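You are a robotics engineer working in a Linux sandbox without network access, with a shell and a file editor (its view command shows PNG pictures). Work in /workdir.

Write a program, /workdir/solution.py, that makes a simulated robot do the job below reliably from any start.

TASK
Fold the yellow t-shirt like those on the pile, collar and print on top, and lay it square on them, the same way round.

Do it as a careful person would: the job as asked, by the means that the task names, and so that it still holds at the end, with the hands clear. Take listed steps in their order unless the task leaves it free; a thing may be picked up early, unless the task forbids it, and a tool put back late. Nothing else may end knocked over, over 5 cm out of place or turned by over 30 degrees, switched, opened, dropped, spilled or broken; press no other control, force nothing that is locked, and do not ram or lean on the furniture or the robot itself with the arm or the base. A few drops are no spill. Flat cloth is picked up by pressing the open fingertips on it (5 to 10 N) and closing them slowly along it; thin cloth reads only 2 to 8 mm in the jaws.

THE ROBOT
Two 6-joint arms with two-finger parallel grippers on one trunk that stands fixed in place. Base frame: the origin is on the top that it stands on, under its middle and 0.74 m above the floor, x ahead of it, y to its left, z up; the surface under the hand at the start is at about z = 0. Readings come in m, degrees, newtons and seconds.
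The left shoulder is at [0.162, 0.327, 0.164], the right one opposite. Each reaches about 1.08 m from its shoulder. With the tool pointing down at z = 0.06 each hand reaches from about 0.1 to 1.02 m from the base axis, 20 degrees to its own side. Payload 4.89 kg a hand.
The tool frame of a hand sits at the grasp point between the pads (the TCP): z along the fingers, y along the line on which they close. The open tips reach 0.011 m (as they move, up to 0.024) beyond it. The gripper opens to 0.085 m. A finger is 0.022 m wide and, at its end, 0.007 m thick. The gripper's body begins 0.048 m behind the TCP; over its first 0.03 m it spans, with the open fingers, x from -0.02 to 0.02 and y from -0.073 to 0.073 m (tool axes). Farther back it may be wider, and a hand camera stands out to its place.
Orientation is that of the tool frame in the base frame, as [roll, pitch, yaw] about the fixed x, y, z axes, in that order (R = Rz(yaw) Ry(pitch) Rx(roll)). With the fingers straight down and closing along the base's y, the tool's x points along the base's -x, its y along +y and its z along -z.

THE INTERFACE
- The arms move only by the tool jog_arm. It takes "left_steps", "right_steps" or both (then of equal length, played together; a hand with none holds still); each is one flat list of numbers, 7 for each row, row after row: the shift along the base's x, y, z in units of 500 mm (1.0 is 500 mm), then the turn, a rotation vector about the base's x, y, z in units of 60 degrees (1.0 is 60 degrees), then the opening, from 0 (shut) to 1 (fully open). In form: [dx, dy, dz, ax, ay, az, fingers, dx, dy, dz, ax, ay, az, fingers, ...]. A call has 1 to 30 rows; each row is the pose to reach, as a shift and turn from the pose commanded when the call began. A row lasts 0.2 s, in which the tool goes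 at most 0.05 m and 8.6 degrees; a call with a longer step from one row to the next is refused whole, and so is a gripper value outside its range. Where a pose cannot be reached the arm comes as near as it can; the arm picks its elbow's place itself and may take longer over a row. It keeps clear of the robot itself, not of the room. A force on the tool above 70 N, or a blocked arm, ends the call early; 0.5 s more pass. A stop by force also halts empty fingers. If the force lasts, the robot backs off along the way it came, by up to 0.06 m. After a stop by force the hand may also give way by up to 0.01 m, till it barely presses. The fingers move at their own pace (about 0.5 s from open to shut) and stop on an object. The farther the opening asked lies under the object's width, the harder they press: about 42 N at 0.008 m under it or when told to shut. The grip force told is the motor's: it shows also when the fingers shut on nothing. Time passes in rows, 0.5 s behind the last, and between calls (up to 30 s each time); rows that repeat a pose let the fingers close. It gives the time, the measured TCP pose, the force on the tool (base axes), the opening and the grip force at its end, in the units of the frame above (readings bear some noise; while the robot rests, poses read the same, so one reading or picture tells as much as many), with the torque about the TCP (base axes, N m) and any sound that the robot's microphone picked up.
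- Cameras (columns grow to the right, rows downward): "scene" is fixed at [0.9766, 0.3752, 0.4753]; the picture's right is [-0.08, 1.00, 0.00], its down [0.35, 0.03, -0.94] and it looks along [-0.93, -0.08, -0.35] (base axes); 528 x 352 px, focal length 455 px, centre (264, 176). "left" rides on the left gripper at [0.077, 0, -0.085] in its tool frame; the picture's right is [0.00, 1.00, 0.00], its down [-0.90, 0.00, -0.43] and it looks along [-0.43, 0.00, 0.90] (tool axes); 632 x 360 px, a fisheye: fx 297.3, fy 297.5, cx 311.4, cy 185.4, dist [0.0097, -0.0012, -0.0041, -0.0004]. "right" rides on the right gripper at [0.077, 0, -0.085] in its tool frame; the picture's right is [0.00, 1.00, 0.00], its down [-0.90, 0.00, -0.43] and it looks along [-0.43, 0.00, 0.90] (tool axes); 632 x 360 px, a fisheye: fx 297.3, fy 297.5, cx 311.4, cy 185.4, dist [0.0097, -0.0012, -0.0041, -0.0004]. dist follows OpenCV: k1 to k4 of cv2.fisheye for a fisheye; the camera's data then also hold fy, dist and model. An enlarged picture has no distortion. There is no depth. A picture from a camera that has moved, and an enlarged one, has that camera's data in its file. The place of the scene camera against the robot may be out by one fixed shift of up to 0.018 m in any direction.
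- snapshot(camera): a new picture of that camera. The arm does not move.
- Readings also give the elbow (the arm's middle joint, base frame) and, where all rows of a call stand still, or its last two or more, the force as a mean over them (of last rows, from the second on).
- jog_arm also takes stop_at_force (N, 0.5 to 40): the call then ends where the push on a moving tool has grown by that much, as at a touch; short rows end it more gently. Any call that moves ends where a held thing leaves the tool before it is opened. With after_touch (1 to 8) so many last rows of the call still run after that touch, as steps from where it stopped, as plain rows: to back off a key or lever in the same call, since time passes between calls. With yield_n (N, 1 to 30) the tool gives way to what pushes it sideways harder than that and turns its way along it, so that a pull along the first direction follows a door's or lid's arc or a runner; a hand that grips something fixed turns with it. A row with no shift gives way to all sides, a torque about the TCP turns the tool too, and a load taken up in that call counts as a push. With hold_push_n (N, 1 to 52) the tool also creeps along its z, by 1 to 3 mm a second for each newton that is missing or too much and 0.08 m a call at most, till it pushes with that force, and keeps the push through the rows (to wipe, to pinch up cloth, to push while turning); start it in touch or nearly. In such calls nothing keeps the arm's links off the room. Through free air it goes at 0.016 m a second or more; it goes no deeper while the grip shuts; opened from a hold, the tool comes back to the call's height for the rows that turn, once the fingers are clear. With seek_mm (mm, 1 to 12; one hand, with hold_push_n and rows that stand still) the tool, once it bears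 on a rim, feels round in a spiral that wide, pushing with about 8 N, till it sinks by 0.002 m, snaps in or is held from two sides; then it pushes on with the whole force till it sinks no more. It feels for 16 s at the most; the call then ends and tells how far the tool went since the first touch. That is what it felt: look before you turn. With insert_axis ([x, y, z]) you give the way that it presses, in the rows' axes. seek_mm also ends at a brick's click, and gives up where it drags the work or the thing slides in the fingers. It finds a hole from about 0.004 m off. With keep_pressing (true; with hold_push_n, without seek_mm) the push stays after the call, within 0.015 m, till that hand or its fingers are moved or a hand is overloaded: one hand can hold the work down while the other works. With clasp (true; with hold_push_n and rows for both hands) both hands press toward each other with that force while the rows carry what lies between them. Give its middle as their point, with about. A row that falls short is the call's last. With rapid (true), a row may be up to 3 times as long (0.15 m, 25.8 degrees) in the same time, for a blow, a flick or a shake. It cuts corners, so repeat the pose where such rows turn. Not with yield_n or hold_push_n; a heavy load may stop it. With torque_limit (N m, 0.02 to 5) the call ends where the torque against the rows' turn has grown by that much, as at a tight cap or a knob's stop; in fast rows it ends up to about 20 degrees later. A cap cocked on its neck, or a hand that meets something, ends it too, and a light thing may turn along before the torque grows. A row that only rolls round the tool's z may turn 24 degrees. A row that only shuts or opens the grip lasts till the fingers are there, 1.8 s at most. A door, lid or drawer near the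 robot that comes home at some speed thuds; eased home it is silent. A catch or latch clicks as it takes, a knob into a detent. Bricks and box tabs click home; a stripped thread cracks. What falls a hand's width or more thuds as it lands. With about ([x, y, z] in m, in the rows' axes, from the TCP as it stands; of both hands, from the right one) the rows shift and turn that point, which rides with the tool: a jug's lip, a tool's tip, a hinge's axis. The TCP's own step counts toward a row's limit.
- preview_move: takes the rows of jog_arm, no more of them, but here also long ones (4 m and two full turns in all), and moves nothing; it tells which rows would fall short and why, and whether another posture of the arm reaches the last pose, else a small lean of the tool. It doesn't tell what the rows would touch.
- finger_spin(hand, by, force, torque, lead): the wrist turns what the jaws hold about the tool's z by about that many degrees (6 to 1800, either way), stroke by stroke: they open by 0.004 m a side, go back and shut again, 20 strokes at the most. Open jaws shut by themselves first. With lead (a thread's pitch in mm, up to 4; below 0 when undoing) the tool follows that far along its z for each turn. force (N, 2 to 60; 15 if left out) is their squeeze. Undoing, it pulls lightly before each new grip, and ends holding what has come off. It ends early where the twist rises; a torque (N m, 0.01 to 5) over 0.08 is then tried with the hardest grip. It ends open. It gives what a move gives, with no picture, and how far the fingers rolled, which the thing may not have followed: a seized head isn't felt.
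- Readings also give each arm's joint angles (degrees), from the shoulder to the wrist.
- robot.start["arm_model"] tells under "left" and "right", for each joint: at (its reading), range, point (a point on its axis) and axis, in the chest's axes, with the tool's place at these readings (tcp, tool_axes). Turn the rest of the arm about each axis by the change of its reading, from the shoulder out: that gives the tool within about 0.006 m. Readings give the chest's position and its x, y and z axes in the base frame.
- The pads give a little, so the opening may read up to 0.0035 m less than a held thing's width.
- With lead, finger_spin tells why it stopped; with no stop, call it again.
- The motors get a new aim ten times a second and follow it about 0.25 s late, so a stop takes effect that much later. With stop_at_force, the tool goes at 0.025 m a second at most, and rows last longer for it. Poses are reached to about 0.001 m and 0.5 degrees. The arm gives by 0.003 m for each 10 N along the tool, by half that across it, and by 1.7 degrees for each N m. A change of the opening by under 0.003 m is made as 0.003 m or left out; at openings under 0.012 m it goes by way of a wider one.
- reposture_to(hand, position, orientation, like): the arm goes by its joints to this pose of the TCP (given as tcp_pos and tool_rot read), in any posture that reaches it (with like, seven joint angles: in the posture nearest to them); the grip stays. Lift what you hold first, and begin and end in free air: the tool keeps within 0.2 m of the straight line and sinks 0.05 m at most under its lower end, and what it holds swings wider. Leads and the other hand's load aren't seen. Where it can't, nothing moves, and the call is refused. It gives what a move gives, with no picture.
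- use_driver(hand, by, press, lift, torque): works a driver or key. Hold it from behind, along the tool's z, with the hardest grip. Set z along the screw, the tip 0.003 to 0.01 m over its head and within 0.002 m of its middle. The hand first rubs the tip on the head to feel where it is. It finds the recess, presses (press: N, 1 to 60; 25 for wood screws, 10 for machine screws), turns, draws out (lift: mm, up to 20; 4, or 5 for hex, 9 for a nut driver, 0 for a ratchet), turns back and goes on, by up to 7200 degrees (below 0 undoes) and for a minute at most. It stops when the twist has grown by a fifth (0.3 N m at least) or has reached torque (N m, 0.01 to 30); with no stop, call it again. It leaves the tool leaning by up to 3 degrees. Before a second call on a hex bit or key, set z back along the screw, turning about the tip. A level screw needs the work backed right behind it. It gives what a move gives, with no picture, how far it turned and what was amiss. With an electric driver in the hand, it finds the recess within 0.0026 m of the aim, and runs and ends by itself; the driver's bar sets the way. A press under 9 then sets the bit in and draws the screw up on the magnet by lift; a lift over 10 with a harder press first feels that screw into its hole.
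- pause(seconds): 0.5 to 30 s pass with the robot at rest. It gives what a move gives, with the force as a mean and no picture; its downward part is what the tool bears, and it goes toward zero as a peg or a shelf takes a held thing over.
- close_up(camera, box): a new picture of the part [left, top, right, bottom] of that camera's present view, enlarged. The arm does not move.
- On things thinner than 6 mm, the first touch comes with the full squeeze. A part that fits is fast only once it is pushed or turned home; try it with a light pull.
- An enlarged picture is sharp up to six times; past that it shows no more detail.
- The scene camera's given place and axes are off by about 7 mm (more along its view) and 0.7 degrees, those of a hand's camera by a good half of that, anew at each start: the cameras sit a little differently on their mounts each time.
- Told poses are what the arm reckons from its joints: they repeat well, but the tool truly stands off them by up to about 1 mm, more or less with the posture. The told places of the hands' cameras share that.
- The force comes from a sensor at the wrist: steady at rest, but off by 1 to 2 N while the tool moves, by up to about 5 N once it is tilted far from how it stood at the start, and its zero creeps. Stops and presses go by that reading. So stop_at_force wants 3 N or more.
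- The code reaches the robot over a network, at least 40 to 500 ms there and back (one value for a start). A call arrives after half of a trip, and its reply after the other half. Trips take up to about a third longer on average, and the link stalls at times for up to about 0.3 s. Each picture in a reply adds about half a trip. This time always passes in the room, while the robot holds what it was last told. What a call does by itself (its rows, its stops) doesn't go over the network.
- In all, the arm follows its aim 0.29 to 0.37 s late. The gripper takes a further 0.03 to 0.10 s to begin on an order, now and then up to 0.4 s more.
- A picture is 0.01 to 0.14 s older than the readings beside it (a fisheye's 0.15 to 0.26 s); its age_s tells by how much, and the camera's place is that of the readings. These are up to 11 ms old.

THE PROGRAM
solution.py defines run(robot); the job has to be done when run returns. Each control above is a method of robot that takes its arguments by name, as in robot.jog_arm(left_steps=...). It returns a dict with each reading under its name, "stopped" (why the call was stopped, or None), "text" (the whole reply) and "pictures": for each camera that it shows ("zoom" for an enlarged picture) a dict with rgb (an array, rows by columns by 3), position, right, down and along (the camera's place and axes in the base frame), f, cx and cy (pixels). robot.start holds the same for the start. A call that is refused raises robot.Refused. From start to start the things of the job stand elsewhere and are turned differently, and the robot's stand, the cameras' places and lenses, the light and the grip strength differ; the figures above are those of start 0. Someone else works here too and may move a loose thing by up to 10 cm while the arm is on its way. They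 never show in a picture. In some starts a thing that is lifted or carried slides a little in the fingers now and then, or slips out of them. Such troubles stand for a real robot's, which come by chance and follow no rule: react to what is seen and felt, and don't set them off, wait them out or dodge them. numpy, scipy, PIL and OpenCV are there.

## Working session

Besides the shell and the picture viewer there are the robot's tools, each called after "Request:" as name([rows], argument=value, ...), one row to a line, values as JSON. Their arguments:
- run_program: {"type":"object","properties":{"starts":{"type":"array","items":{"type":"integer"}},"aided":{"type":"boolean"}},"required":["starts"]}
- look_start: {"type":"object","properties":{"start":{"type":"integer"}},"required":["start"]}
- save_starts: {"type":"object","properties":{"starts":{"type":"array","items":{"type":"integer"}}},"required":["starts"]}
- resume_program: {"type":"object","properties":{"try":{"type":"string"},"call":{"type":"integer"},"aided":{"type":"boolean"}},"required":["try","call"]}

Start 0 reads:
time_s: 0.0
left_tcp_pos: [0.4088, 0.6038, 0.3194]
left_tool_rot: [-180.0, 0.1, -179.9]
left_wrist_force: [0.0, 0.0, 0.0]
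left_moment: [0.0, 0.0, 0.0]
left_gripper_width: 0.0853
left_grip_force: 0.0
left_joint angles: [-47.7, -16.6, 0.0, 108.0, 91.5, 90.0, -47.6]
left_elbow: [-0.0171, 0.3261, 0.5711]
right_tcp_pos: [0.3882, 0.0215, 0.329]
right_tool_rot: [-179.9, -0.1, 180.0]
right_wrist_force: [0.0, 0.0, 0.0]
right_moment: [0.0, 0.0, 0.0]
right_gripper_width: 0.0853
right_grip_force: 0.0
right_joint angles: [39.3, 5.7, 0.0, 86.6, 92.2, 90.0, 39.3]
right_elbow: [0.088, -0.3882, 0.5869]
chest position: [-0.0, -0.0002, 0.1639]
chest axes: [[1.0, 0.0, 0.0], [0.0, 1.0, 0.0], [0.0, 0.0, 1.0]]
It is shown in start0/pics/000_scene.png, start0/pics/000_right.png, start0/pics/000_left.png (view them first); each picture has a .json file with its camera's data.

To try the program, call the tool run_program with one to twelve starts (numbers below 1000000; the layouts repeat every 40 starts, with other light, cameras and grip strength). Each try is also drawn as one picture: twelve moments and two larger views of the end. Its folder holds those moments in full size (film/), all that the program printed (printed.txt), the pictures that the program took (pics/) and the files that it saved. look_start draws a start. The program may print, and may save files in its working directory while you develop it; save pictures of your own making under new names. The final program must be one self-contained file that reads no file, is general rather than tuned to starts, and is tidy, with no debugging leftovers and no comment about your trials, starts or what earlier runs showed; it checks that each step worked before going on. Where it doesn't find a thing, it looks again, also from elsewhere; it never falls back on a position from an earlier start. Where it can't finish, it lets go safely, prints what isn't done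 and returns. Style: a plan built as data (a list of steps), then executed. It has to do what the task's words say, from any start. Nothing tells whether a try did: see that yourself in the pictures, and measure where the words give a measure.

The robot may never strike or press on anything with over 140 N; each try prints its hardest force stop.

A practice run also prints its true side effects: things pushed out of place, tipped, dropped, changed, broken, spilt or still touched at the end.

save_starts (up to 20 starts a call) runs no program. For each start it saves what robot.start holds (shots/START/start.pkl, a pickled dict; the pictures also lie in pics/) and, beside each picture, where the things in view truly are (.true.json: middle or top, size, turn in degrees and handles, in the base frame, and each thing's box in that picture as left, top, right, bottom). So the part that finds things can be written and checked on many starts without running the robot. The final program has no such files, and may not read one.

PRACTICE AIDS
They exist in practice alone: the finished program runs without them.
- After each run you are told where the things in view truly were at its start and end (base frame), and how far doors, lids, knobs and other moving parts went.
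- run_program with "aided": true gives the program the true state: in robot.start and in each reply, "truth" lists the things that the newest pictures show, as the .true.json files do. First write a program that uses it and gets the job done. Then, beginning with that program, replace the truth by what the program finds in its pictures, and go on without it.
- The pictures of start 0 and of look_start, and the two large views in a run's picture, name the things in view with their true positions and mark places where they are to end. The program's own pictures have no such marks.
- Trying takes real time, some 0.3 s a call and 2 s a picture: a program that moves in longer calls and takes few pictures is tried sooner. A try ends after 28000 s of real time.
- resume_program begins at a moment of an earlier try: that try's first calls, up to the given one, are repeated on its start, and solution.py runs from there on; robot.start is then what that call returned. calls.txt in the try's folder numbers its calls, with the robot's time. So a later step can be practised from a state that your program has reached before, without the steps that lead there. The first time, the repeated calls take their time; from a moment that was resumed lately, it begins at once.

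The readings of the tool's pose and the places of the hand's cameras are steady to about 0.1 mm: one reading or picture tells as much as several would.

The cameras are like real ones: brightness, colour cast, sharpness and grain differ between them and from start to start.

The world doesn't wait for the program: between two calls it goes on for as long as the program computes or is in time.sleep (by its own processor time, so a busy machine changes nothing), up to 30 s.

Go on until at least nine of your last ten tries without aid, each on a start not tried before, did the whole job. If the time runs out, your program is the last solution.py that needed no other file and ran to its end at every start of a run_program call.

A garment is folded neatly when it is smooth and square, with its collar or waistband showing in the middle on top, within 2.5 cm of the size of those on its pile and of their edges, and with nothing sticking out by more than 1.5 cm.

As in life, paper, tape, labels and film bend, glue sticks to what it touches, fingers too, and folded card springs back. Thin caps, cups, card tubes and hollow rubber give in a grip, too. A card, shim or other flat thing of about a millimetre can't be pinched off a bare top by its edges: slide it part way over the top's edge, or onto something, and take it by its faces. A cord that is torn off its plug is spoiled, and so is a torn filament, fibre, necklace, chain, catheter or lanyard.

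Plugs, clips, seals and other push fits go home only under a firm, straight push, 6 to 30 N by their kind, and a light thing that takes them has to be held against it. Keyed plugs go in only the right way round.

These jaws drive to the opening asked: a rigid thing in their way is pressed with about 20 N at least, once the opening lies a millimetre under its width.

```bash
cd /workdir; ls -laR . | head -50; cat start0/pics/*.json; nproc; free -g; python3 -c "import numpy, scipy, cv2, PIL; print(numpy.__version__, scipy.__version__, cv2.__version__, PIL.__version__)"; pip list 2>/dev/null
```

```text
.:
total 16
drwxr-xr-x  4 agent agent 4096 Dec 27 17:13 .
drwxr-xr-x 22 root  root  4096 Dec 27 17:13 ..
drwxr-xr-x  2 agent agent 4096 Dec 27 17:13 pics
drwxr-xr-x  3 agent agent 4096 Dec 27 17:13 start0

./pics:
total 8
drwxr-xr-x 2 agent agent 4096 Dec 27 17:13 .
drwxr-xr-x 4 agent agent 4096 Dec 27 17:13 ..

./start0:
total 12
drwxr-xr-x 3 agent agent 4096 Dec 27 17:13 .
drwxr-xr-x 4 agent agent 4096 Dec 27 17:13 ..
drwxr-xr-x 2 agent agent 4096 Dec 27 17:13 pics

./start0/pics:
total 832
drwxr-xr-x 2 agent agent   4096 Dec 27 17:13 .
drwxr-xr-x 3 agent agent   4096 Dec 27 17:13 ..
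-rw-r--r-- 1 agent agent    273 Jan  1  1970 000_left.json
-rw-r--r-- 1 agent agent 271298 Jan  1  1970 000_left.png
-rw-r--r-- 1 agent agent    272 Jan  1  1970 000_right.json
-rw-r--r-- 1 agent agent 259472 Jan  1  1970 000_right.png
-rw-r--r-- 1 agent agent    198 Jan  1  1970 000_scene.json
-rw-r--r-- 1 agent agent 291556 Jan  1  1970 000_scene.png
{"position": [0.3322, 0.6031, 0.4043], "right": [-0.0022, 1.0, 0.0003], "down": [0.9022, 0.0019, 0.4314], "along": [0.4314, 0.0012, -0.9022], "f": 297.3, "cx": 311.4, "cy": 185.4, "fy": 297.5, "dist": [0.0097, -0.0012, -0.0041, -0.0004], "model": "fisheye", "age_s": 0.255}{"position": [0.3117, 0.0205, 0.4134], "right": [-0.0015, 1.0, -0.0015], "down": [0.9032, 0.002, 0.429], "along": [0.429, -0.0007, -0.9032], "f": 297.3, "cx": 311.4, "cy": 185.4, "fy": 297.5, "dist": [0.0097, -0.0012, -0.0041, -0.0004], "model": "fisheye", "age_s": 0.192}{"position": [0.9766, 0.3752, 0.4753], "right": [-0.0836, 0.9965, 0.0], "down": [0.3519, 0.0295, -0.9356], "along": [-0.9323, -0.0782, -0.3531], "f": 455.1, "cx": 264.0, "cy": 176.0, "age_s": 0.084}2
               total        used        free      shared  buff/cache   available
Mem:               3           0           3           0           0           3
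Swap:              0           0           0
2.3.5 1.16.1 4.12.0 12.3.0
```

View /workdir/start0/pics/000_scene.png

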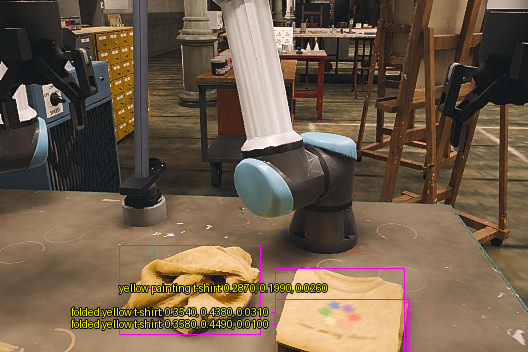

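View /workdir/start0/pics/000_right.png

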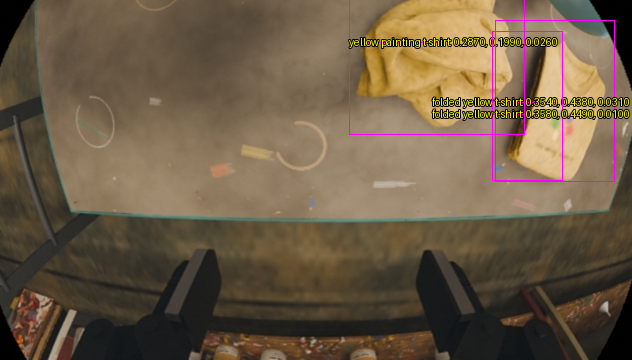

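View /workdir/start0/pics/000_left.png

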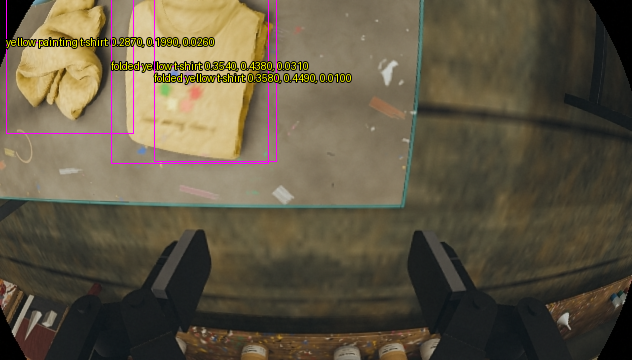

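Request:
save_starts(starts=[0,1,2,3,4,5,6,7,8,9,10,11,12,13,14,15,16,17,18,19])

```text
shots/0: start.pkl, pics/000_scene.true.json, pics/000_right.true.json, pics/000_left.true.json
shots/1: start.pkl, pics/000_scene.true.json, pics/000_right.true.json, pics/000_left.true.json
shots/2: start.pkl, pics/000_scene.true.json, pics/000_right.true.json, pics/000_left.true.json
shots/3: start.pkl, pics/000_scene.true.json, pics/000_right.true.json, pics/000_left.true.json
shots/4: start.pkl, pics/000_scene.true.json, pics/000_right.true.json, pics/000_left.true.json
shots/5: start.pkl, pics/000_scene.true.json, pics/000_right.true.json, pics/000_left.true.json
shots/6: start.pkl, pics/000_scene.true.json, pics/000_right.true.json, pics/000_left.true.json
shots/7: start.pkl, pics/000_scene.true.json, pics/000_right.true.json, pics/000_left.true.json
shots/8: start.pkl, pics/000_scene.true.json, pics/000_right.true.json, pics/000_left.true.json
shots/9: start.pkl, pics/000_scene.true.json, pics/000_right.true.json, pics/000_left.true.json
shots/10: start.pkl, pics/000_scene.true.json, pics/000_right.true.json, pics/000_left.true.json
shots/11: start.pkl, pics/000_scene.true.json, pics/000_right.true.json, pics/000_left.true.json
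shots/12: start.pkl, pics/000_scene.true.json, pics/000_right.true.json, pics/000_left.true.json
shots/13: start.pkl, pics/000_scene.true.json, pics/000_right.true.json, pics/000_left.true.json
shots/14: start.pkl, pics/000_scene.true.json, pics/000_right.true.json, pics/000_left.true.json
shots/15: start.pkl, pics/000_scene.true.json, pics/000_right.true.json, pics/000_left.true.json
shots/16: start.pkl, pics/000_scene.true.json, pics/000_right.true.json, pics/000_left.true.json
shots/17: start.pkl, pics/000_scene.true.json, pics/000_right.true.json, pics/000_left.true.json
shots/18: start.pkl, pics/000_scene.true.json, pics/000_right.true.json, pics/000_left.true.json
shots/19: start.pkl, pics/000_scene.true.json, pics/000_right.true.json, pics/000_left.true.json
```

Request:
look_start(start=1)

```text
time_s: 0.0
left_tcp_pos: [0.4972, 0.2603, 0.3287]
left_tool_rot: [-180.0, -0.1, 180.0]
left_wrist_force: [0.0, 0.0, 0.0]
left_moment: [0.0, 0.0, 0.0]
left_gripper_width: 0.0853
left_grip_force: 0.0
left_joint angles: [3.4, -6.2, 0.0, 98.4, 92.2, 90.0, 3.4]
left_elbow: [0.0141, 0.4159, 0.5869]
right_tcp_pos: [0.5413, -0.1481, 0.3187]
right_tool_rot: [-180.0, 0.0, -180.0]
right_wrist_force: [0.0, 0.0, 0.0]
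right_moment: [0.0, 0.0, 0.0]
right_gripper_width: 0.0853
right_grip_force: 0.1
right_joint angles: [15.5, 6.1, 0.0, 87.6, 93.8, 90.0, 15.5]
right_elbow: [0.1019, -0.4011, 0.587]
chest position: [0.0, 0.0, 0.164]
chest axes: [[1.0, 0.0, 0.0], [0.0, 1.0, 0.0], [0.0, 0.0, 1.0]]
pictures: runs/002_start1/pics/000_scene.png, runs/002_start1/pics/000_right.png, runs/002_start1/pics/000_left.png
```

Request:
save_starts(starts=[20,21,22,23,24,25,26,27,28,29,30,31,32,33,34,35,36,37,38,39])

```text
shots/20: start.pkl, pics/000_scene.true.json, pics/000_right.true.json, pics/000_left.true.json
shots/21: start.pkl, pics/000_scene.true.json, pics/000_right.true.json, pics/000_left.true.json
shots/22: start.pkl, pics/000_scene.true.json, pics/000_right.true.json, pics/000_left.true.json
shots/23: start.pkl, pics/000_scene.true.json, pics/000_right.true.json, pics/000_left.true.json
shots/24: start.pkl, pics/000_scene.true.json, pics/000_right.true.json, pics/000_left.true.json
shots/25: start.pkl, pics/000_scene.true.json, pics/000_right.true.json, pics/000_left.true.json
shots/26: start.pkl, pics/000_scene.true.json, pics/000_right.true.json, pics/000_left.true.json
shots/27: start.pkl, pics/000_scene.true.json, pics/000_right.true.json, pics/000_left.true.json
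shots/28: start.pkl, pics/000_scene.true.json, pics/000_right.true.json, pics/000_left.true.json
shots/29: start.pkl, pics/000_scene.true.json, pics/000_right.true.json, pics/000_left.true.json
shots/30: start.pkl, pics/000_scene.true.json, pics/000_right.true.json, pics/000_left.true.json
shots/31: start.pkl, pics/000_scene.true.json, pics/000_right.true.json, pics/000_left.true.json
shots/32: start.pkl, pics/000_scene.true.json, pics/000_right.true.json, pics/000_left.true.json
shots/33: start.pkl, pics/000_scene.true.json, pics/000_right.true.json, pics/000_left.true.json
shots/34: start.pkl, pics/000_scene.true.json, pics/000_right.true.json, pics/000_left.true.json
shots/35: start.pkl, pics/000_scene.true.json, pics/000_right.true.json, pics/000_left.true.json
shots/36: start.pkl, pics/000_scene.true.json, pics/000_right.true.json, pics/000_left.true.json
shots/37: start.pkl, pics/000_scene.true.json, pics/000_right.true.json, pics/000_left.true.json
shots/38: start.pkl, pics/000_scene.true.json, pics/000_right.true.json, pics/000_left.true.json
shots/39: start.pkl, pics/000_scene.true.json, pics/000_right.true.json, pics/000_left.true.json
```

```bash
cd /workdir; cat shots/0/pics/000_scene.true.json; echo; cat shots/1/pics/000_scene.true.json; echo; python3 -c "
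import pickle
d=pickle.load(open('shots/0/start.pkl','rb'))
for k,v in d.items():
    if k=='pictures':
        for c,p in v.items(): print(c,{a:(b if a!='rgb' else b.shape) for a,b in p.items()})
    else: print(k,repr(v))
"; python3 --version; which gcc g++ cc clang; python3 -c "import numba"; python3 -c "import torch"; python3 -c "import sklearn"; python3 -c "import mujoco"; python3 -c "import matplotlib"; lscpu | head -30
```

```text
{"time_s": 0.0, "things": [{"name": "yellow painting t-shirt", "centre": [0.287, 0.199, 0.026], "corners": [[0.166, 0.26, 0.007], [0.284, 0.085, 0.008], [0.404, 0.196, 0.005], [0.325, 0.292, 0.031]], "top_z": 0.073, "own_corners": [[0.268, 0.201, 0.001], [0.316, 0.155, 0.001], [0.347, 0.127, 0.005], [0.203, 0.252, 0.001]], "lies_open": 0.24, "neck": [0.319, 0.089, 0.001], "box": [119, 245, 260, 334]}, {"name": "folded yellow t-shirt", "centre": [0.354, 0.438, 0.031], "size": [0.189, 0.229, 0.021], "yaw": 78.0, "tilt": 0, "foot_top_z": [0.021, 0.042], "box": [275, 268, 404, 352]}, {"name": "folded yellow t-shirt", "centre": [0.358, 0.449, 0.01], "size": [0.189, 0.229, 0.021], "yaw": 75.0, "tilt": 0, "foot_top_z": [-0.002, 0.022], "box": [275, 299, 408, 352]}]}
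{"time_s": 0.0, "things": [{"name": "yellow painting t-shirt", "centre": [0.43, 0.046, 0.026], "corners": [[0.296, 0.057, 0.007], [0.471, -0.061, 0.008], [0.54, 0.087, 0.005], [0.431, 0.147, 0.031]], "top_z": 0.073, "own_corners": [[0.412, 0.041, 0.001], [0.474, 0.016, 0.001], [0.514, 0.001, 0.005], [0.333, 0.064, 0.001]], "lies_open": 0.24, "neck": [0.501, -0.044, 0.001], "box": [170, 256, 333, 352]}, {"name": "folded yellow t-shirt", "centre": [0.329, 0.319, 0.031], "size": [0.189, 0.229, 0.021], "yaw": 122.0, "tilt": 0, "foot_top_z": [0.021, 0.042], "box": [389, 267, 528, 352]}, {"name": "folded yellow t-shirt", "centre": [0.327, 0.331, 0.01], "size": [0.189, 0.229, 0.021], "yaw": 119.0, "tilt": 0, "foot_top_z": [-0.002, 0.022], "box": [394, 286, 453, 352]}]}
stopped None
text 'time_s: 0.0\nleft_tcp_pos: [0.4088, 0.6038, 0.3194]\nleft_tool_rot: [-180.0, 0.1, -179.9]\nleft_wrist_force: [0.0, 0.0, 0.0]\nleft_moment: [0.0, 0.0, 0.0]\nleft_gripper_width: 0.0853\nleft_grip_force: 0.0\nleft_joint angles: [-47.7, -16.6, 0.0, 108.0, 91.5, 90.0, -47.6]\nleft_elbow: [-0.0171, 0.3261, 0.5711]\nright_tcp_pos: [0.3882, 0.0215, 0.329]\nright_tool_rot: [-179.9, -0.1, 180.0]\nright_wrist_force: [0.0, 0.0, 0.0]\nright_moment: [0.0, 0.0, 0.0]\nright_gripper_width: 0.0853\nright_grip_force: 0.0\nright_joint angles: [39.3, 5.7, 0.0, 86.6, 92.2, 90.0, 39.3]\nright_elbow: [0.088, -0.3882, 0.5869]\nchest position: [-0.0, -0.0002, 0.1639]\nchest axes: [[1.0, 0.0, 0.0], [0.0, 1.0, 0.0], [0.0, 0.0, 1.0]]'
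time_s 0.0
left_tcp_pos [0.4088, 0.6038, 0.3194]
left_tool_rot [-180.0, 0.1, -179.9]
left_wrist_force [0.0, 0.0, 0.0]
left_moment [0.0, 0.0, 0.0]
left_gripper_width 0.0853
left_grip_force 0.0
left_joint angles [-47.7, -16.6, 0.0, 108.0, 91.5, 90.0, -47.6]
left_elbow [-0.0171, 0.3261, 0.5711]
right_tcp_pos [0.3882, 0.0215, 0.329]
right_tool_rot [-179.9, -0.1, 180.0]
right_wrist_force [0.0, 0.0, 0.0]
right_moment [0.0, 0.0, 0.0]
right_gripper_width 0.0853
right_grip_force 0.0
right_joint angles [39.3, 5.7, 0.0, 86.6, 92.2, 90.0, 39.3]
right_elbow [0.088, -0.3882, 0.5869]
chest position [-0.0, -0.0002, 0.1639]
chest axes [[1.0, 0.0, 0.0], [0.0, 1.0, 0.0], [0.0, 0.0, 1.0]]
scene {'position': array([0.9766, 0.3752, 0.4753]), 'right': array([-0.0836,  0.9965,  0.    ]), 'down': array([ 0.3519,  0.0295, -0.9356]), 'along': array([-0.9323, -0.0782, -0.3531]), 'f': 455.1, 'cx': 264.0, 'cy': 176.0, 'age_s': 0.084, 'rgb': (352, 528, 3)}
right {'position': array([0.3117, 0.0205, 0.4134]), 'right': array([-0.0015,  1.    , -0.0015]), 'down': array([0.9032, 0.002 , 0.429 ]), 'along': array([ 4.290e-01, -7.000e-04, -9.032e-01]), 'f': 297.3, 'cx': 311.4, 'cy': 185.4, 'fy': 297.5, 'dist': array([ 0.0097, -0.0012, -0.0041, -0.0004]), 'model': 'fisheye', 'age_s': 0.192, 'rgb': (360, 632, 3)}
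left {'position': array([0.3322, 0.6031, 0.4043]), 'right': array([-2.2e-03,  1.0e+00,  3.0e-04]), 'down': array([0.9022, 0.0019, 0.4314]), 'along': array([ 0.4314,  0.0012, -0.9022]), 'f': 297.3, 'cx': 311.4, 'cy': 185.4, 'fy': 297.5, 'dist': array([ 0.0097, -0.0012, -0.0041, -0.0004]), 'model': 'fisheye', 'age_s': 0.255, 'rgb': (360, 632, 3)}
arm_model {'left': {'at': [-47.67, -16.59, 0.0, 108.04, 91.53, 89.98, -47.62], 'range': [[-170.0, 170.0], [-95.0, 112.0], [0.0, 0.0], [2.0, 164.0], [-66.0, 273.0], [-170.0, 170.0], [-175.0, 175.0]], 'point': [[0.06, 0.42, 0.0], [0.162, 0.3271, 0.0], [0.162, 0.3271, 0.0], [-0.0165, 0.3256, 0.4073], [0.2474, 0.6153, 0.3974], [0.3412, 0.5298, 0.3974], [0.4087, 0.6038, 0.2976]], 'axis': [[0.0, 0.0, -1.0], [-0.7393, 0.6734, 0.0], [0.0, 0.0, 0.0], [-0.7393, 0.6734, 0.0], [0.7393, -0.6734, 0.0], [0.6734, 0.7393, 0.0014], [-0.0012, -0.0008, 1.0]], 'slides': [False, False, False, False, False, False, False], 'tcp': [0.4089, 0.6039, 0.1555], 'tool_axes': [[-1.0, -0.0009, -0.0012], [-0.0009, 1.0, 0.0008], [0.0012, 0.0008, -1.0]]}, 'right': {'at': [39.29, 5.73, 0.0, 86.57, 92.2, 89.99, 39.26], 'range': [[-170.0, 170.0], [-95.0, 112.0], [0.0, 0.0], [2.0, 164.0], [-66.0, 273.0], [-170.0, 170.0], [-175.0, 175.0]], 'point': [[0.06, -0.42, 0.0], [-0.0274, -0.3132, 0.0], [-0.0274, -0.3132, 0.0], [0.0884, -0.3877, 0.4229], [0.3915, -0.1397, 0.4072], [0.3111, -0.0414, 0.4072], [0.3884, 0.0218, 0.307]], 'axis': [[0.0, 0.0, 1.0], [-0.6332, 0.7739, 0.0], [0.0, 0.0, 0.0], [-0.6332, 0.7739, 0.0], [0.6332, -0.7739, 0.0], [-0.7739, -0.6332, 0.0018], [-0.0015, -0.001, -1.0]], 'slides': [False, False, False, False, False, False, False], 'tcp': [0.3882, 0.0217, 0.165], 'tool_axes': [[-1.0, -0.0004, 0.0015], [-0.0004, 1.0, -0.001], [-0.0015, -0.001, -1.0]]}}
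Python 3.13.15which: no gcc in (/usr/local/sbin:/usr/local/bin:/usr/sbin:/usr/bin:/sbin:/bin)
which: no g++ in (/usr/local/sbin:/usr/local/bin:/usr/sbin:/usr/bin:/sbin:/bin)
which: no cc in (/usr/local/sbin:/usr/local/bin:/usr/sbin:/usr/bin:/sbin:/bin)
which: no clang in (/usr/local/sbin:/usr/local/bin:/usr/sbin:/usr/bin:/sbin:/bin)
Traceback (most recent call last):
  File "<string>", line 1, in <module>
    import numba
ModuleNotFoundError: No module named 'numba'
Traceback (most recent call last):
  File "<string>", line 1, in <module>
    import torch
ModuleNotFoundError: No module named 'torch'
Traceback (most recent call last):
  File "<string>", line 1, in <module>
    import sklearn
ModuleNotFoundError: No module named 'sklearn'
Traceback (most recent call last):
  File "<string>", line 1, in <module>
    import matplotlib
ModuleNotFoundError: No module named 'matplotlib'
bash: lscpu: command not found
```

View /workdir/dev/sheet0.png

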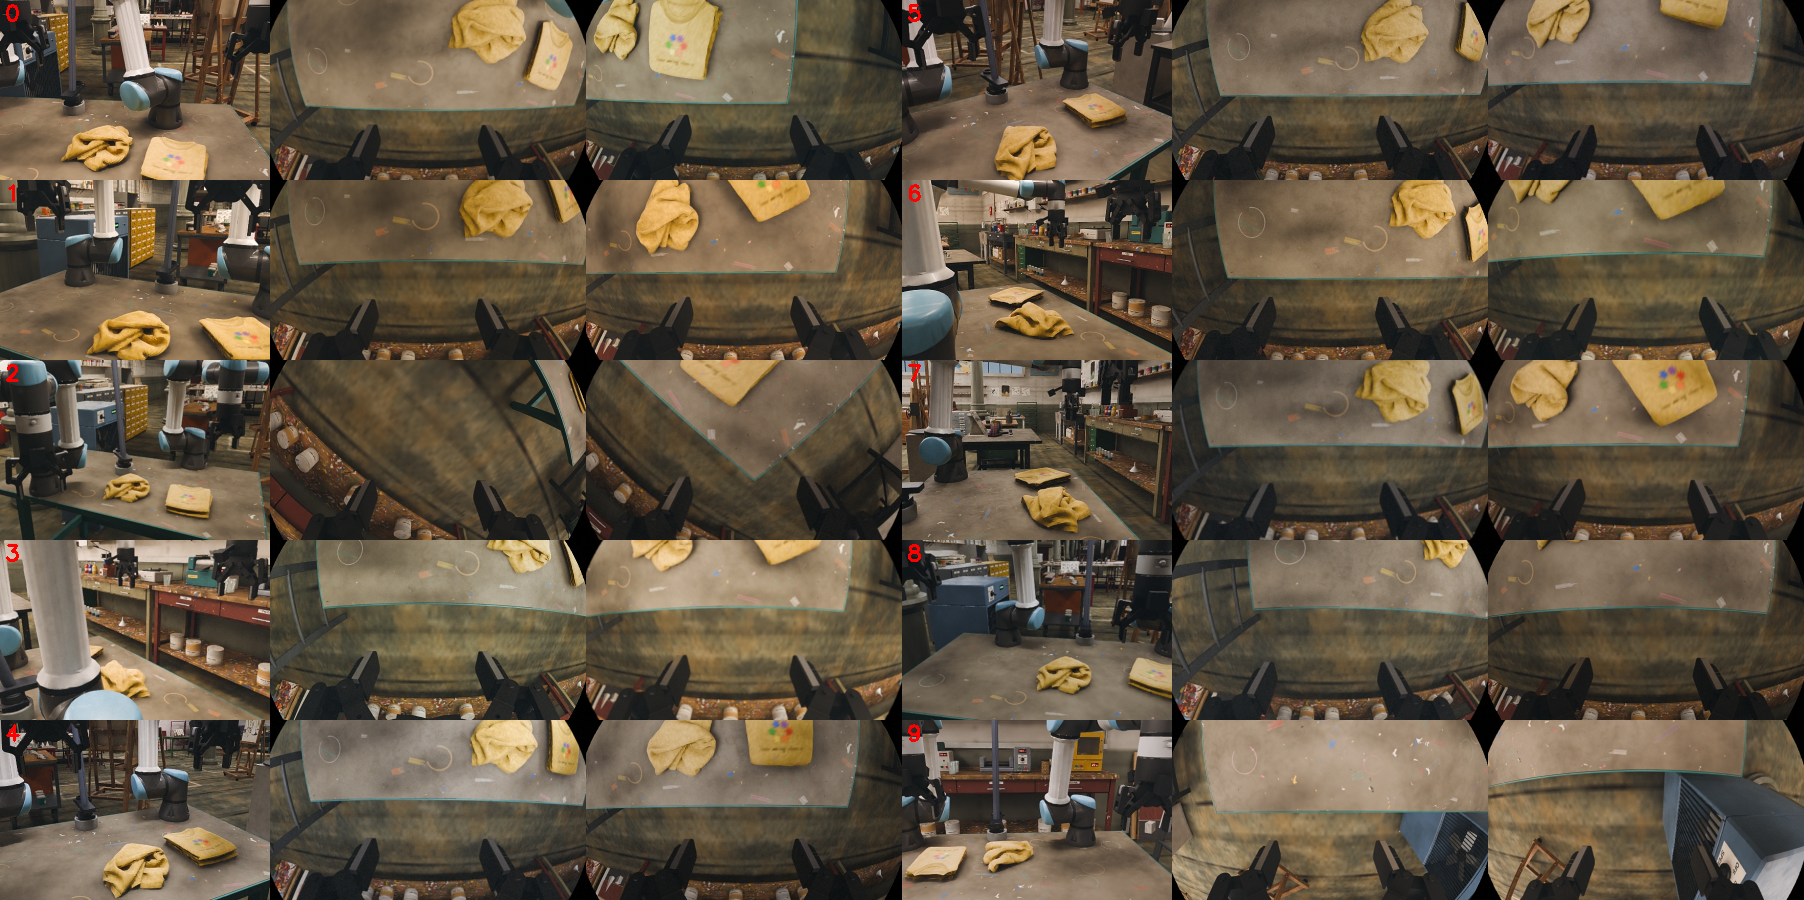

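View /workdir/dev/sheet1.png

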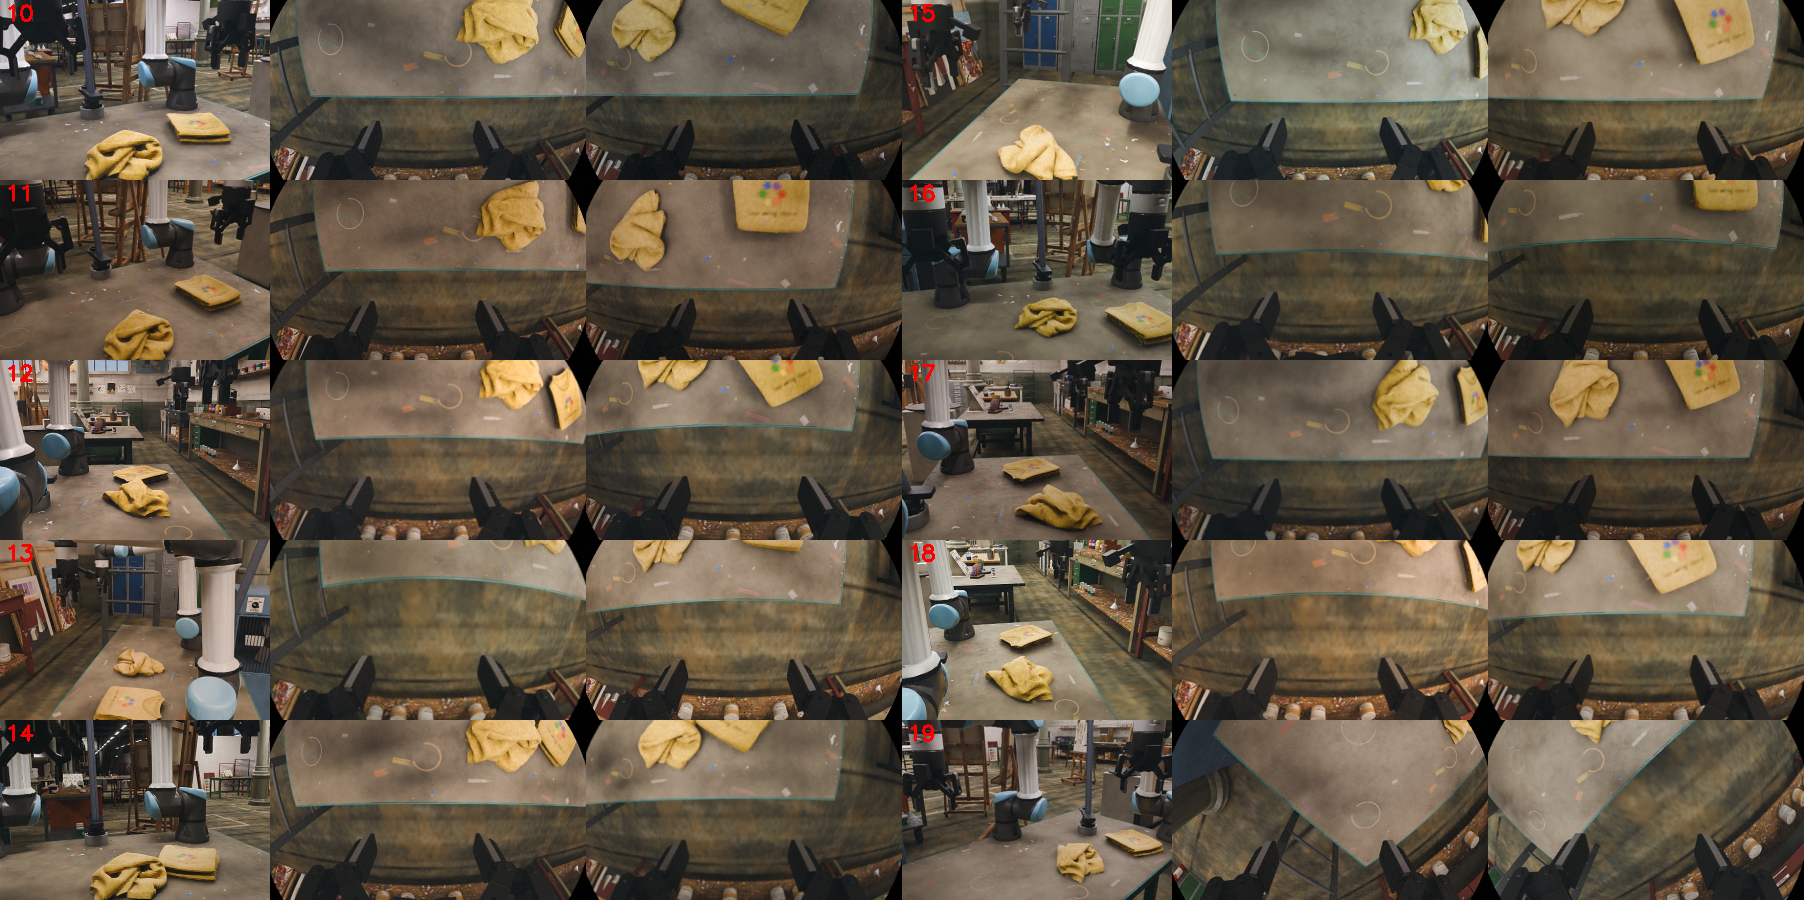

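View /workdir/dev/sheet2.png

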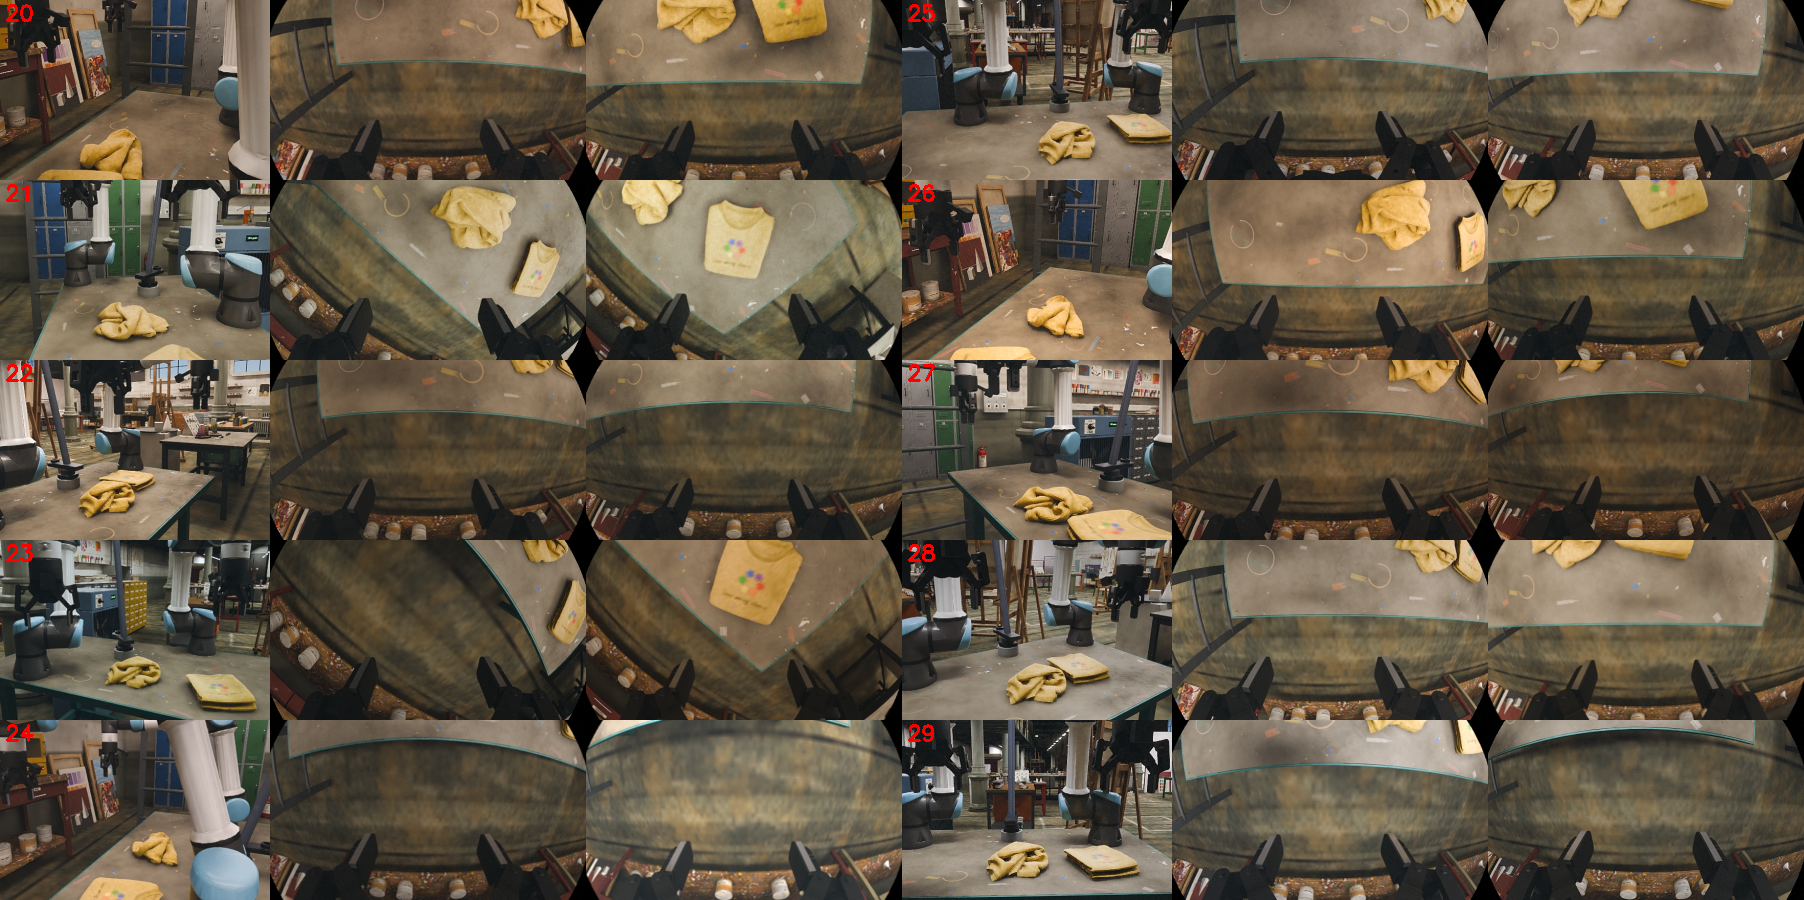

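View /workdir/dev/sheet3.png

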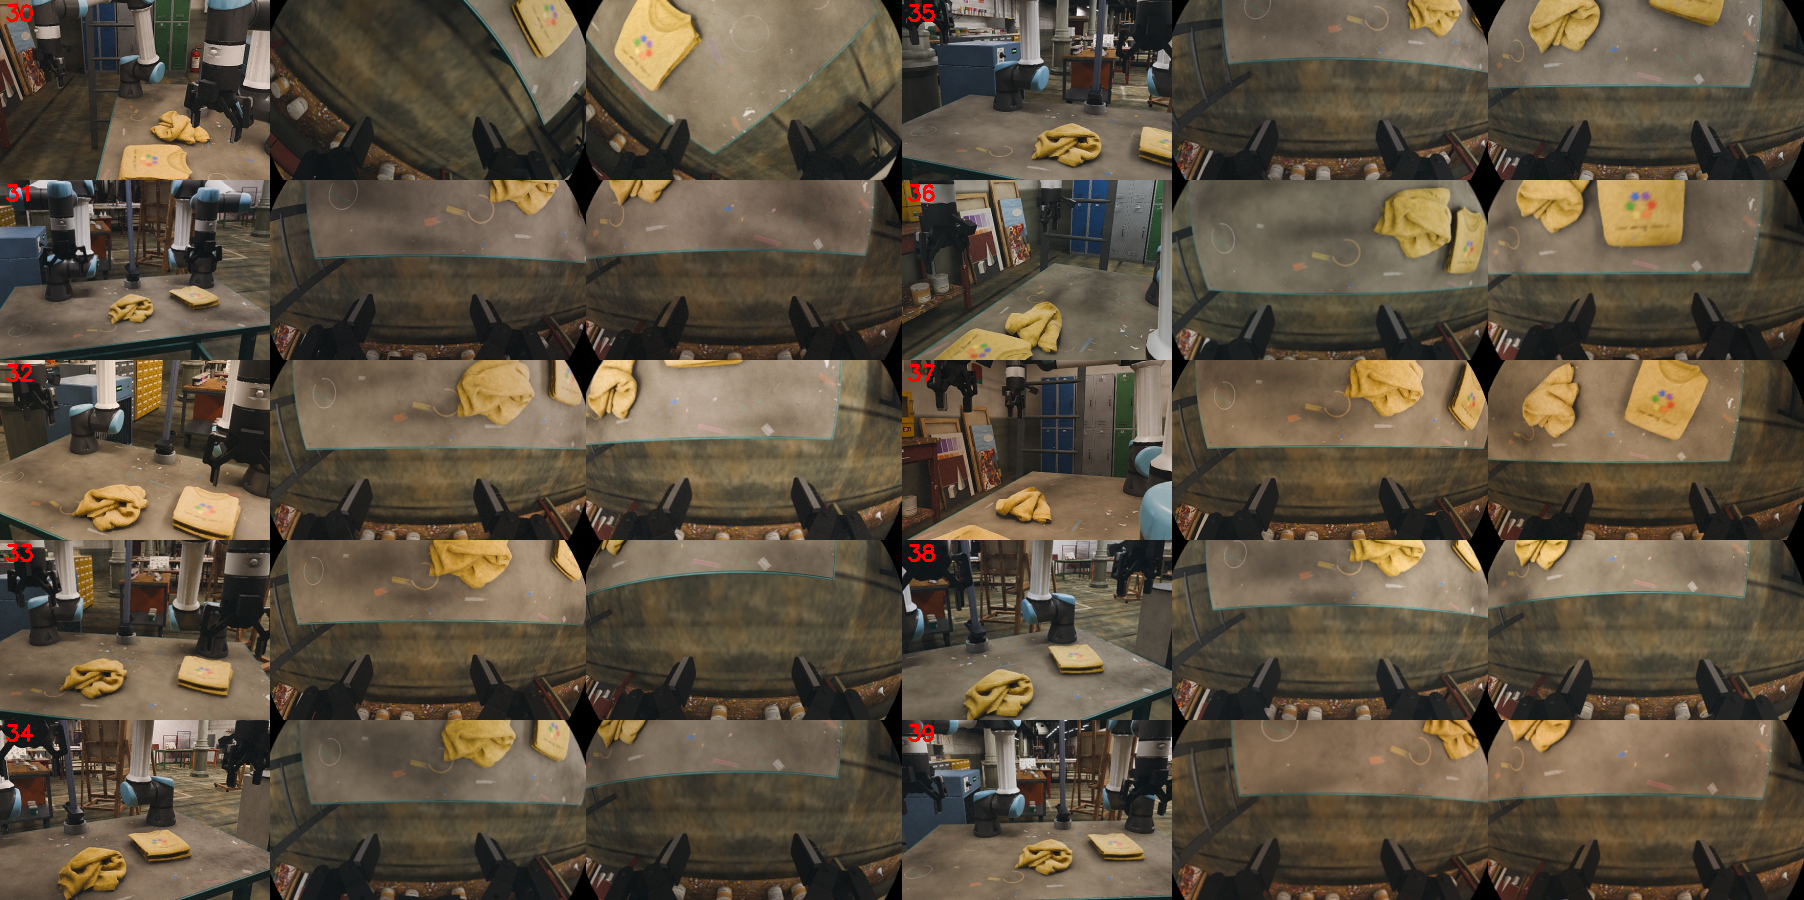

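```bash
cd /workdir; cat > dev/lib.py <<'E'
import numpy as np, cv2, time, pickle
from scipy.spatial.transform import Rotation as Rot, Slerp
HANDS=('left','right')
DOWN=Rot.from_matrix(np.diag([-1.,1,-1]))
def tool(yaw=0,pitch=0,roll=0):
    # pitch>0: fingers point forward (+x before yaw)
    return Rot.from_euler('z',yaw,degrees=True)*Rot.from_euler('y',-pitch,degrees=True)*Rot.from_euler('x',roll,degrees=True)*DOWN
def project(pic,P):
    d=np.asarray(P,float)-pic['position']
    x,y,z=d@pic['right'],d@pic['down'],d@pic['along']
    if pic.get('model')=='fisheye':
        r=np.hypot(x,y)+1e-9; th=np.arctan2(r,z); k=pic['dist']; t2=th*th
        s=th*(1+t2*(k[0]+t2*(k[1]+t2*(k[2]+t2*k[3]))))/r
        s=np.where(th<1.3,s,1e6)
    else: s=np.where(z>1e-3,1/np.maximum(z,1e-3),1e6)
    return np.stack([pic['cx']+pic['f']*x*s,pic['cy']+pic.get('fy',pic['f'])*y*s],-1)
def ortho(pic,x0=-0.2,x1=0.9,y0=-0.8,y1=0.8,res=0.002,z=0.0):
    X,Y=np.meshgrid(np.arange(x1,x0,-res),np.arange(y1,y0,-res),indexing='ij')
    uv=project(pic,np.stack([X,Y,np.full_like(X,z)],-1)).astype(np.float32)
    return cv2.remap(pic['rgb'],np.clip(uv[...,0],-9,9999),np.clip(uv[...,1],-9,9999),cv2.INTER_LINEAR)
class Rig:
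    def __init__(s,robot):
        s.robot=robot; s.r=robot.start; s.t0=time.time(); s.n=0
        s.grip={h:(1.0 if s.r[h+'_gripper_width']>0.08 else 0.0 if s.r[h+'_grip_force']>5 else s.r[h+'_gripper_width']/0.085) for h in HANDS}
    def pos(s,h): return np.array(s.r[h+'_tcp_pos'])
    def rot(s,h): return Rot.from_euler('xyz',s.r[h+'_tool_rot'],degrees=True)
    def log(s,tag=''):
        r=s.r
        print(f"[{time.time()-s.t0:.0f}s t={r['time_s']}] {tag}",*[f"{h[0]}:{r[h+'_tcp_pos']} F{r[h+'_wrist_force']} w{r[h+'_gripper_width']} g{r[h+'_grip_force']}" for h in HANDS],r['stopped'] or '',flush=True)
        for t in r.get('truth',[]) if isinstance(r.get('truth',[]),list) else r['truth']['things']:
            if 'own_corners' in t: print('    ',{k:v for k,v in t.items() if k not in('name','box','corners')})
    def play(s,paths,**kw):
        # paths: hand -> list of (pos,rot,grip) rows (absolute)
        n=max(len(p) for p in paths.values())
        for a in range(0,n,30):
            args={}
            for h,p in paths.items():
                p=p+[p[-1]]*(n-len(p)); P0,R0=s.pos(h),s.rot(h); flat=[]
                for P,R,g in p[a:a+30]:
                    flat+=list((P-P0)/0.5)+list(np.degrees((R*R0.inv()).as_rotvec())/60)+[g]
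                    s.grip[h]=g
                args[h+'_steps']=[float(v) for v in flat]
            s.r=s.robot.jog_arm(**args,**kw)
            if s.r['stopped']: break
        return s.r
    def path(s,step=0.04,turn=7.5,**way):
        # way: hand -> list of (pos|None,rot|None,grip|None); segments are played together
        cur={h:(s.pos(h),s.rot(h),s.grip[h]) for h in way}; out={h:[] for h in way}
        for i in range(max(len(w) for w in way.values())):
            nxt={};n=1
            for h,w in way.items():
                t=tuple(w[min(i,len(w)-1)])+(None,None)
                P=cur[h][0] if t[0] is None else np.array(t[0],float); R=cur[h][1] if t[1] is None else t[1]; g=cur[h][2] if t[2] is None else t[2]
                nxt[h]=(P,R,g)
                n=max(n,int(np.ceil(np.linalg.norm(P-cur[h][0])/step-1e-6)),int(np.ceil(np.degrees((R*cur[h][1].inv()).magnitude())/turn-1e-6)))
            for h in way:
                (P0,R0,g0),(P,R,g)=cur[h],nxt[h]; rv=(R*R0.inv()).as_rotvec()
                for k in range(1,n+1): out[h].append((P0+(P-P0)*k/n,Rot.from_rotvec(rv*k/n)*R0,g0+(g-g0)*k/n))
            cur=nxt
        return out
    def go(s,step=0.04,turn=7.5,opts={},tag='go',**way):
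        s.play(s.path(step,turn,**way),**opts); s.log(tag); return s.r
    def snap(s,cam,name=None,box=None):
        r=s.robot.close_up(camera=cam,box=[int(b) for b in box]) if box is not None else s.robot.snapshot(camera=cam)
        p=r['pictures']['zoom' if box is not None else cam]
        if name: pickle.dump(p,open(name+'.pkl','wb')); cv2.imwrite(name+'.png',p['rgb'][...,::-1])
        if 'truth' in r: print('truth',name,r['truth'])
        return p
E
cat > solution.py <<'E'
import sys,os; sys.path.insert(0,'/workdir/dev')
from lib import *
def run(robot):
    print(os.getcwd(), robot.start.keys(), robot.start.get('truth'))
    g=Rig(robot)
    g.go(left=[([0.36,0.44,0.42],tool(0,-25))],right=[([0.3,-0.2,0.6],tool(0,-25))])
    print(g.r['text'], g.r.keys(), g.r.get('pictures',{}).keys())
    p=g.snap('left','a'); g.snap('right','b'); g.log()
    c=project(p,[0.354,0.438,0.04]); g.snap('left','c',[c[0]-100,c[1]-90,c[0]+100,c[1]+90]); g.log()
    c=project(p,[0.287,0.199,0.04]); g.snap('left','d',[c[0]-100,c[1]-90,c[0]+100,c[1]+90]); g.log()
    g.go(left=[([0.3,0.3,0.7],tool(0,-25))],right=[([0.3,-0.4,0.6],tool(0,-25))])
    g.snap('left','e'); g.snap('right','f'); g.log()
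    g.snap('scene','g',[260,240,420,352])
    g.r=robot.pause(seconds=10); g.log()
E
```

```text
(no output)
```

Request:
run_program(starts=[0], aided=true)

```text
start 0: the program ran to its end; ended at 18 s after 10 calls; force stops 0; side effects: none; picture: runs/004_start0/film.png
truly, at the start (base frame, m): yellow painting t-shirt middle [0.287, 0.199, 0.026], its own corners (two of the hem, then the upper outer ends) [[0.268, 0.201, 0.001], [0.316, 0.155, 0.001], [0.347, 0.127, 0.005], [0.203, 0.252, 0.001]], the middle of its top edge [0.319, 0.089, 0.001], 24% lying open; folded yellow t-shirt middle [0.354, 0.438, 0.031], turned 78.0 degrees; folded yellow t-shirt middle [0.358, 0.449, 0.01], turned 75.0 degrees
truly, at the end (base frame, m): yellow painting t-shirt middle [0.287, 0.199, 0.026], its own corners (two of the hem, then the upper outer ends) [[0.268, 0.201, 0.001], [0.316, 0.155, 0.001], [0.347, 0.127, 0.005], [0.203, 0.252, 0.001]], the middle of its top edge [0.319, 0.089, 0.001], 24% lying open
0, 'tilt': 0, 'foot_top_z': [-0.002, 0.022]}]
[9s t=2.8]  l:[0.3599, 0.4398, 0.4195] F[-0.1, 1.0, 1.9] w0.0853 g0.1 r:[0.2996, -0.1996, 0.5999] F[0.4, 0.5, -0.7] w0.0853 g0.0 
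     {'centre': [0.287, 0.199, 0.026], 'top_z': 0.073, 'own_corners': [[0.268, 0.201, 0.001], [0.316, 0.155, 0.001], [0.347, 0.127, 0.005], [0.203, 0.252, 0.001]], 'lies_open': 0.24, 'neck': [0.319, 0.089, 0.001]}
[13s t=6.5] go l:[0.3033, 0.3094, 0.6816] F[0.0, 0.7, 2.4] w0.0853 g0.1 r:[0.3002, -0.4001, 0.5997] F[0.6, 0.7, -0.4] w0.0853 g0.1 
     {'centre': [0.287, 0.199, 0.026], 'top_z': 0.073, 'own_corners': [[0.268, 0.201, 0.001], [0.316, 0.155, 0.001], [0.347, 0.127, 0.005], [0.203, 0.252, 0.001]], 'lies_open': 0.24, 'neck': [0.319, 0.089, 0.001]}
truth e [{'name': 'yellow painting t-shirt', 'centre': [0.287, 0.199, 0.026], 'corners': [[0.166, 0.26, 0.007], [0.284, 0.085, 0.008], [0.404, 0.196, 0.005], [0.325, 0.292, 0.031]], 'top_z': 0.073, 'own_corners': [[0.268, 0.201, 0.001], [0.316, 0.155, 0.001], [0.347, 0.127, 0.005], [0.203, 0.252, 0.001]], 'lies_open': 0.24, 'neck': [0.319, 0.089, 0.001]}]
truth f [{'name': 'yellow painting t-shirt', 'centre': [0.287, 0.199, 0.026], 'corners': [[0.166, 0.26, 0.007], [0.284, 0.085, 0.008], [0.404, 0.196, 0.005], [0.325, 0.292, 0.031]], 'top_z': 0.073, 'own_corners': [[0.268, 0.201, 0.001], [0.316, 0.155, 0.001], [0.347, 0.127, 0.005], [0.203, 0.252, 0.001]], 'lies_open': 0.24, 'neck': [0.319, 0.089, 0.001]}]
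[17s t=6.5]  l:[0.3033, 0.3094, 0.6816] F[0.0, 0.7, 2.4] w0.0853 g0.1 r:[0.3002, -0.4001, 0.5997] F[0.6, 0.7, -0.4] w0.0853 g0.1 
     {'centre': [0.287, 0.199, 0.026], 'top_z': 0.073, 'own_corners': [[0.268, 0.201, 0.001], [0.316, 0.155, 0.001], [0.347, 0.127, 0.005], [0.203, 0.252, 0.001]], 'lies_open': 0.24, 'neck': [0.319, 0.089, 0.001]}
truth g [{'name': 'yellow painting t-shirt', 'centre': [0.287, 0.199, 0.026], 'corners': [[0.166, 0.26, 0.007], [0.284, 0.085, 0.008], [0.404, 0.196, 0.005], [0.325, 0.292, 0.031]], 'top_z': 0.073, 'own_corners': [[0.268, 0.201, 0.001], [0.316, 0.155, 0.001], [0.347, 0.127, 0.005], [0.203, 0.252, 0.001]], 'lies_open': 0.24, 'neck': [0.319, 0.089, 0.001]}]
[27s t=17.9]  l:[0.3032, 0.3094, 0.6816] F[-0.2, 0.8, 2.4] w0.0853 g0.0 r:[0.3002, -0.4001, 0.5997] F[0.5, 0.7, -0.3] w0.0853 g0.1 
     {'centre': [0.287, 0.199, 0.026], 'top_z': 0.073, 'own_corners': [[0.268, 0.201, 0.001], [0.316, 0.155, 0.001], [0.347, 0.127, 0.005], [0.203, 0.252, 0.001]], 'lies_open': 0.24, 'neck': [0.319, 0.089, 0.001]}
```

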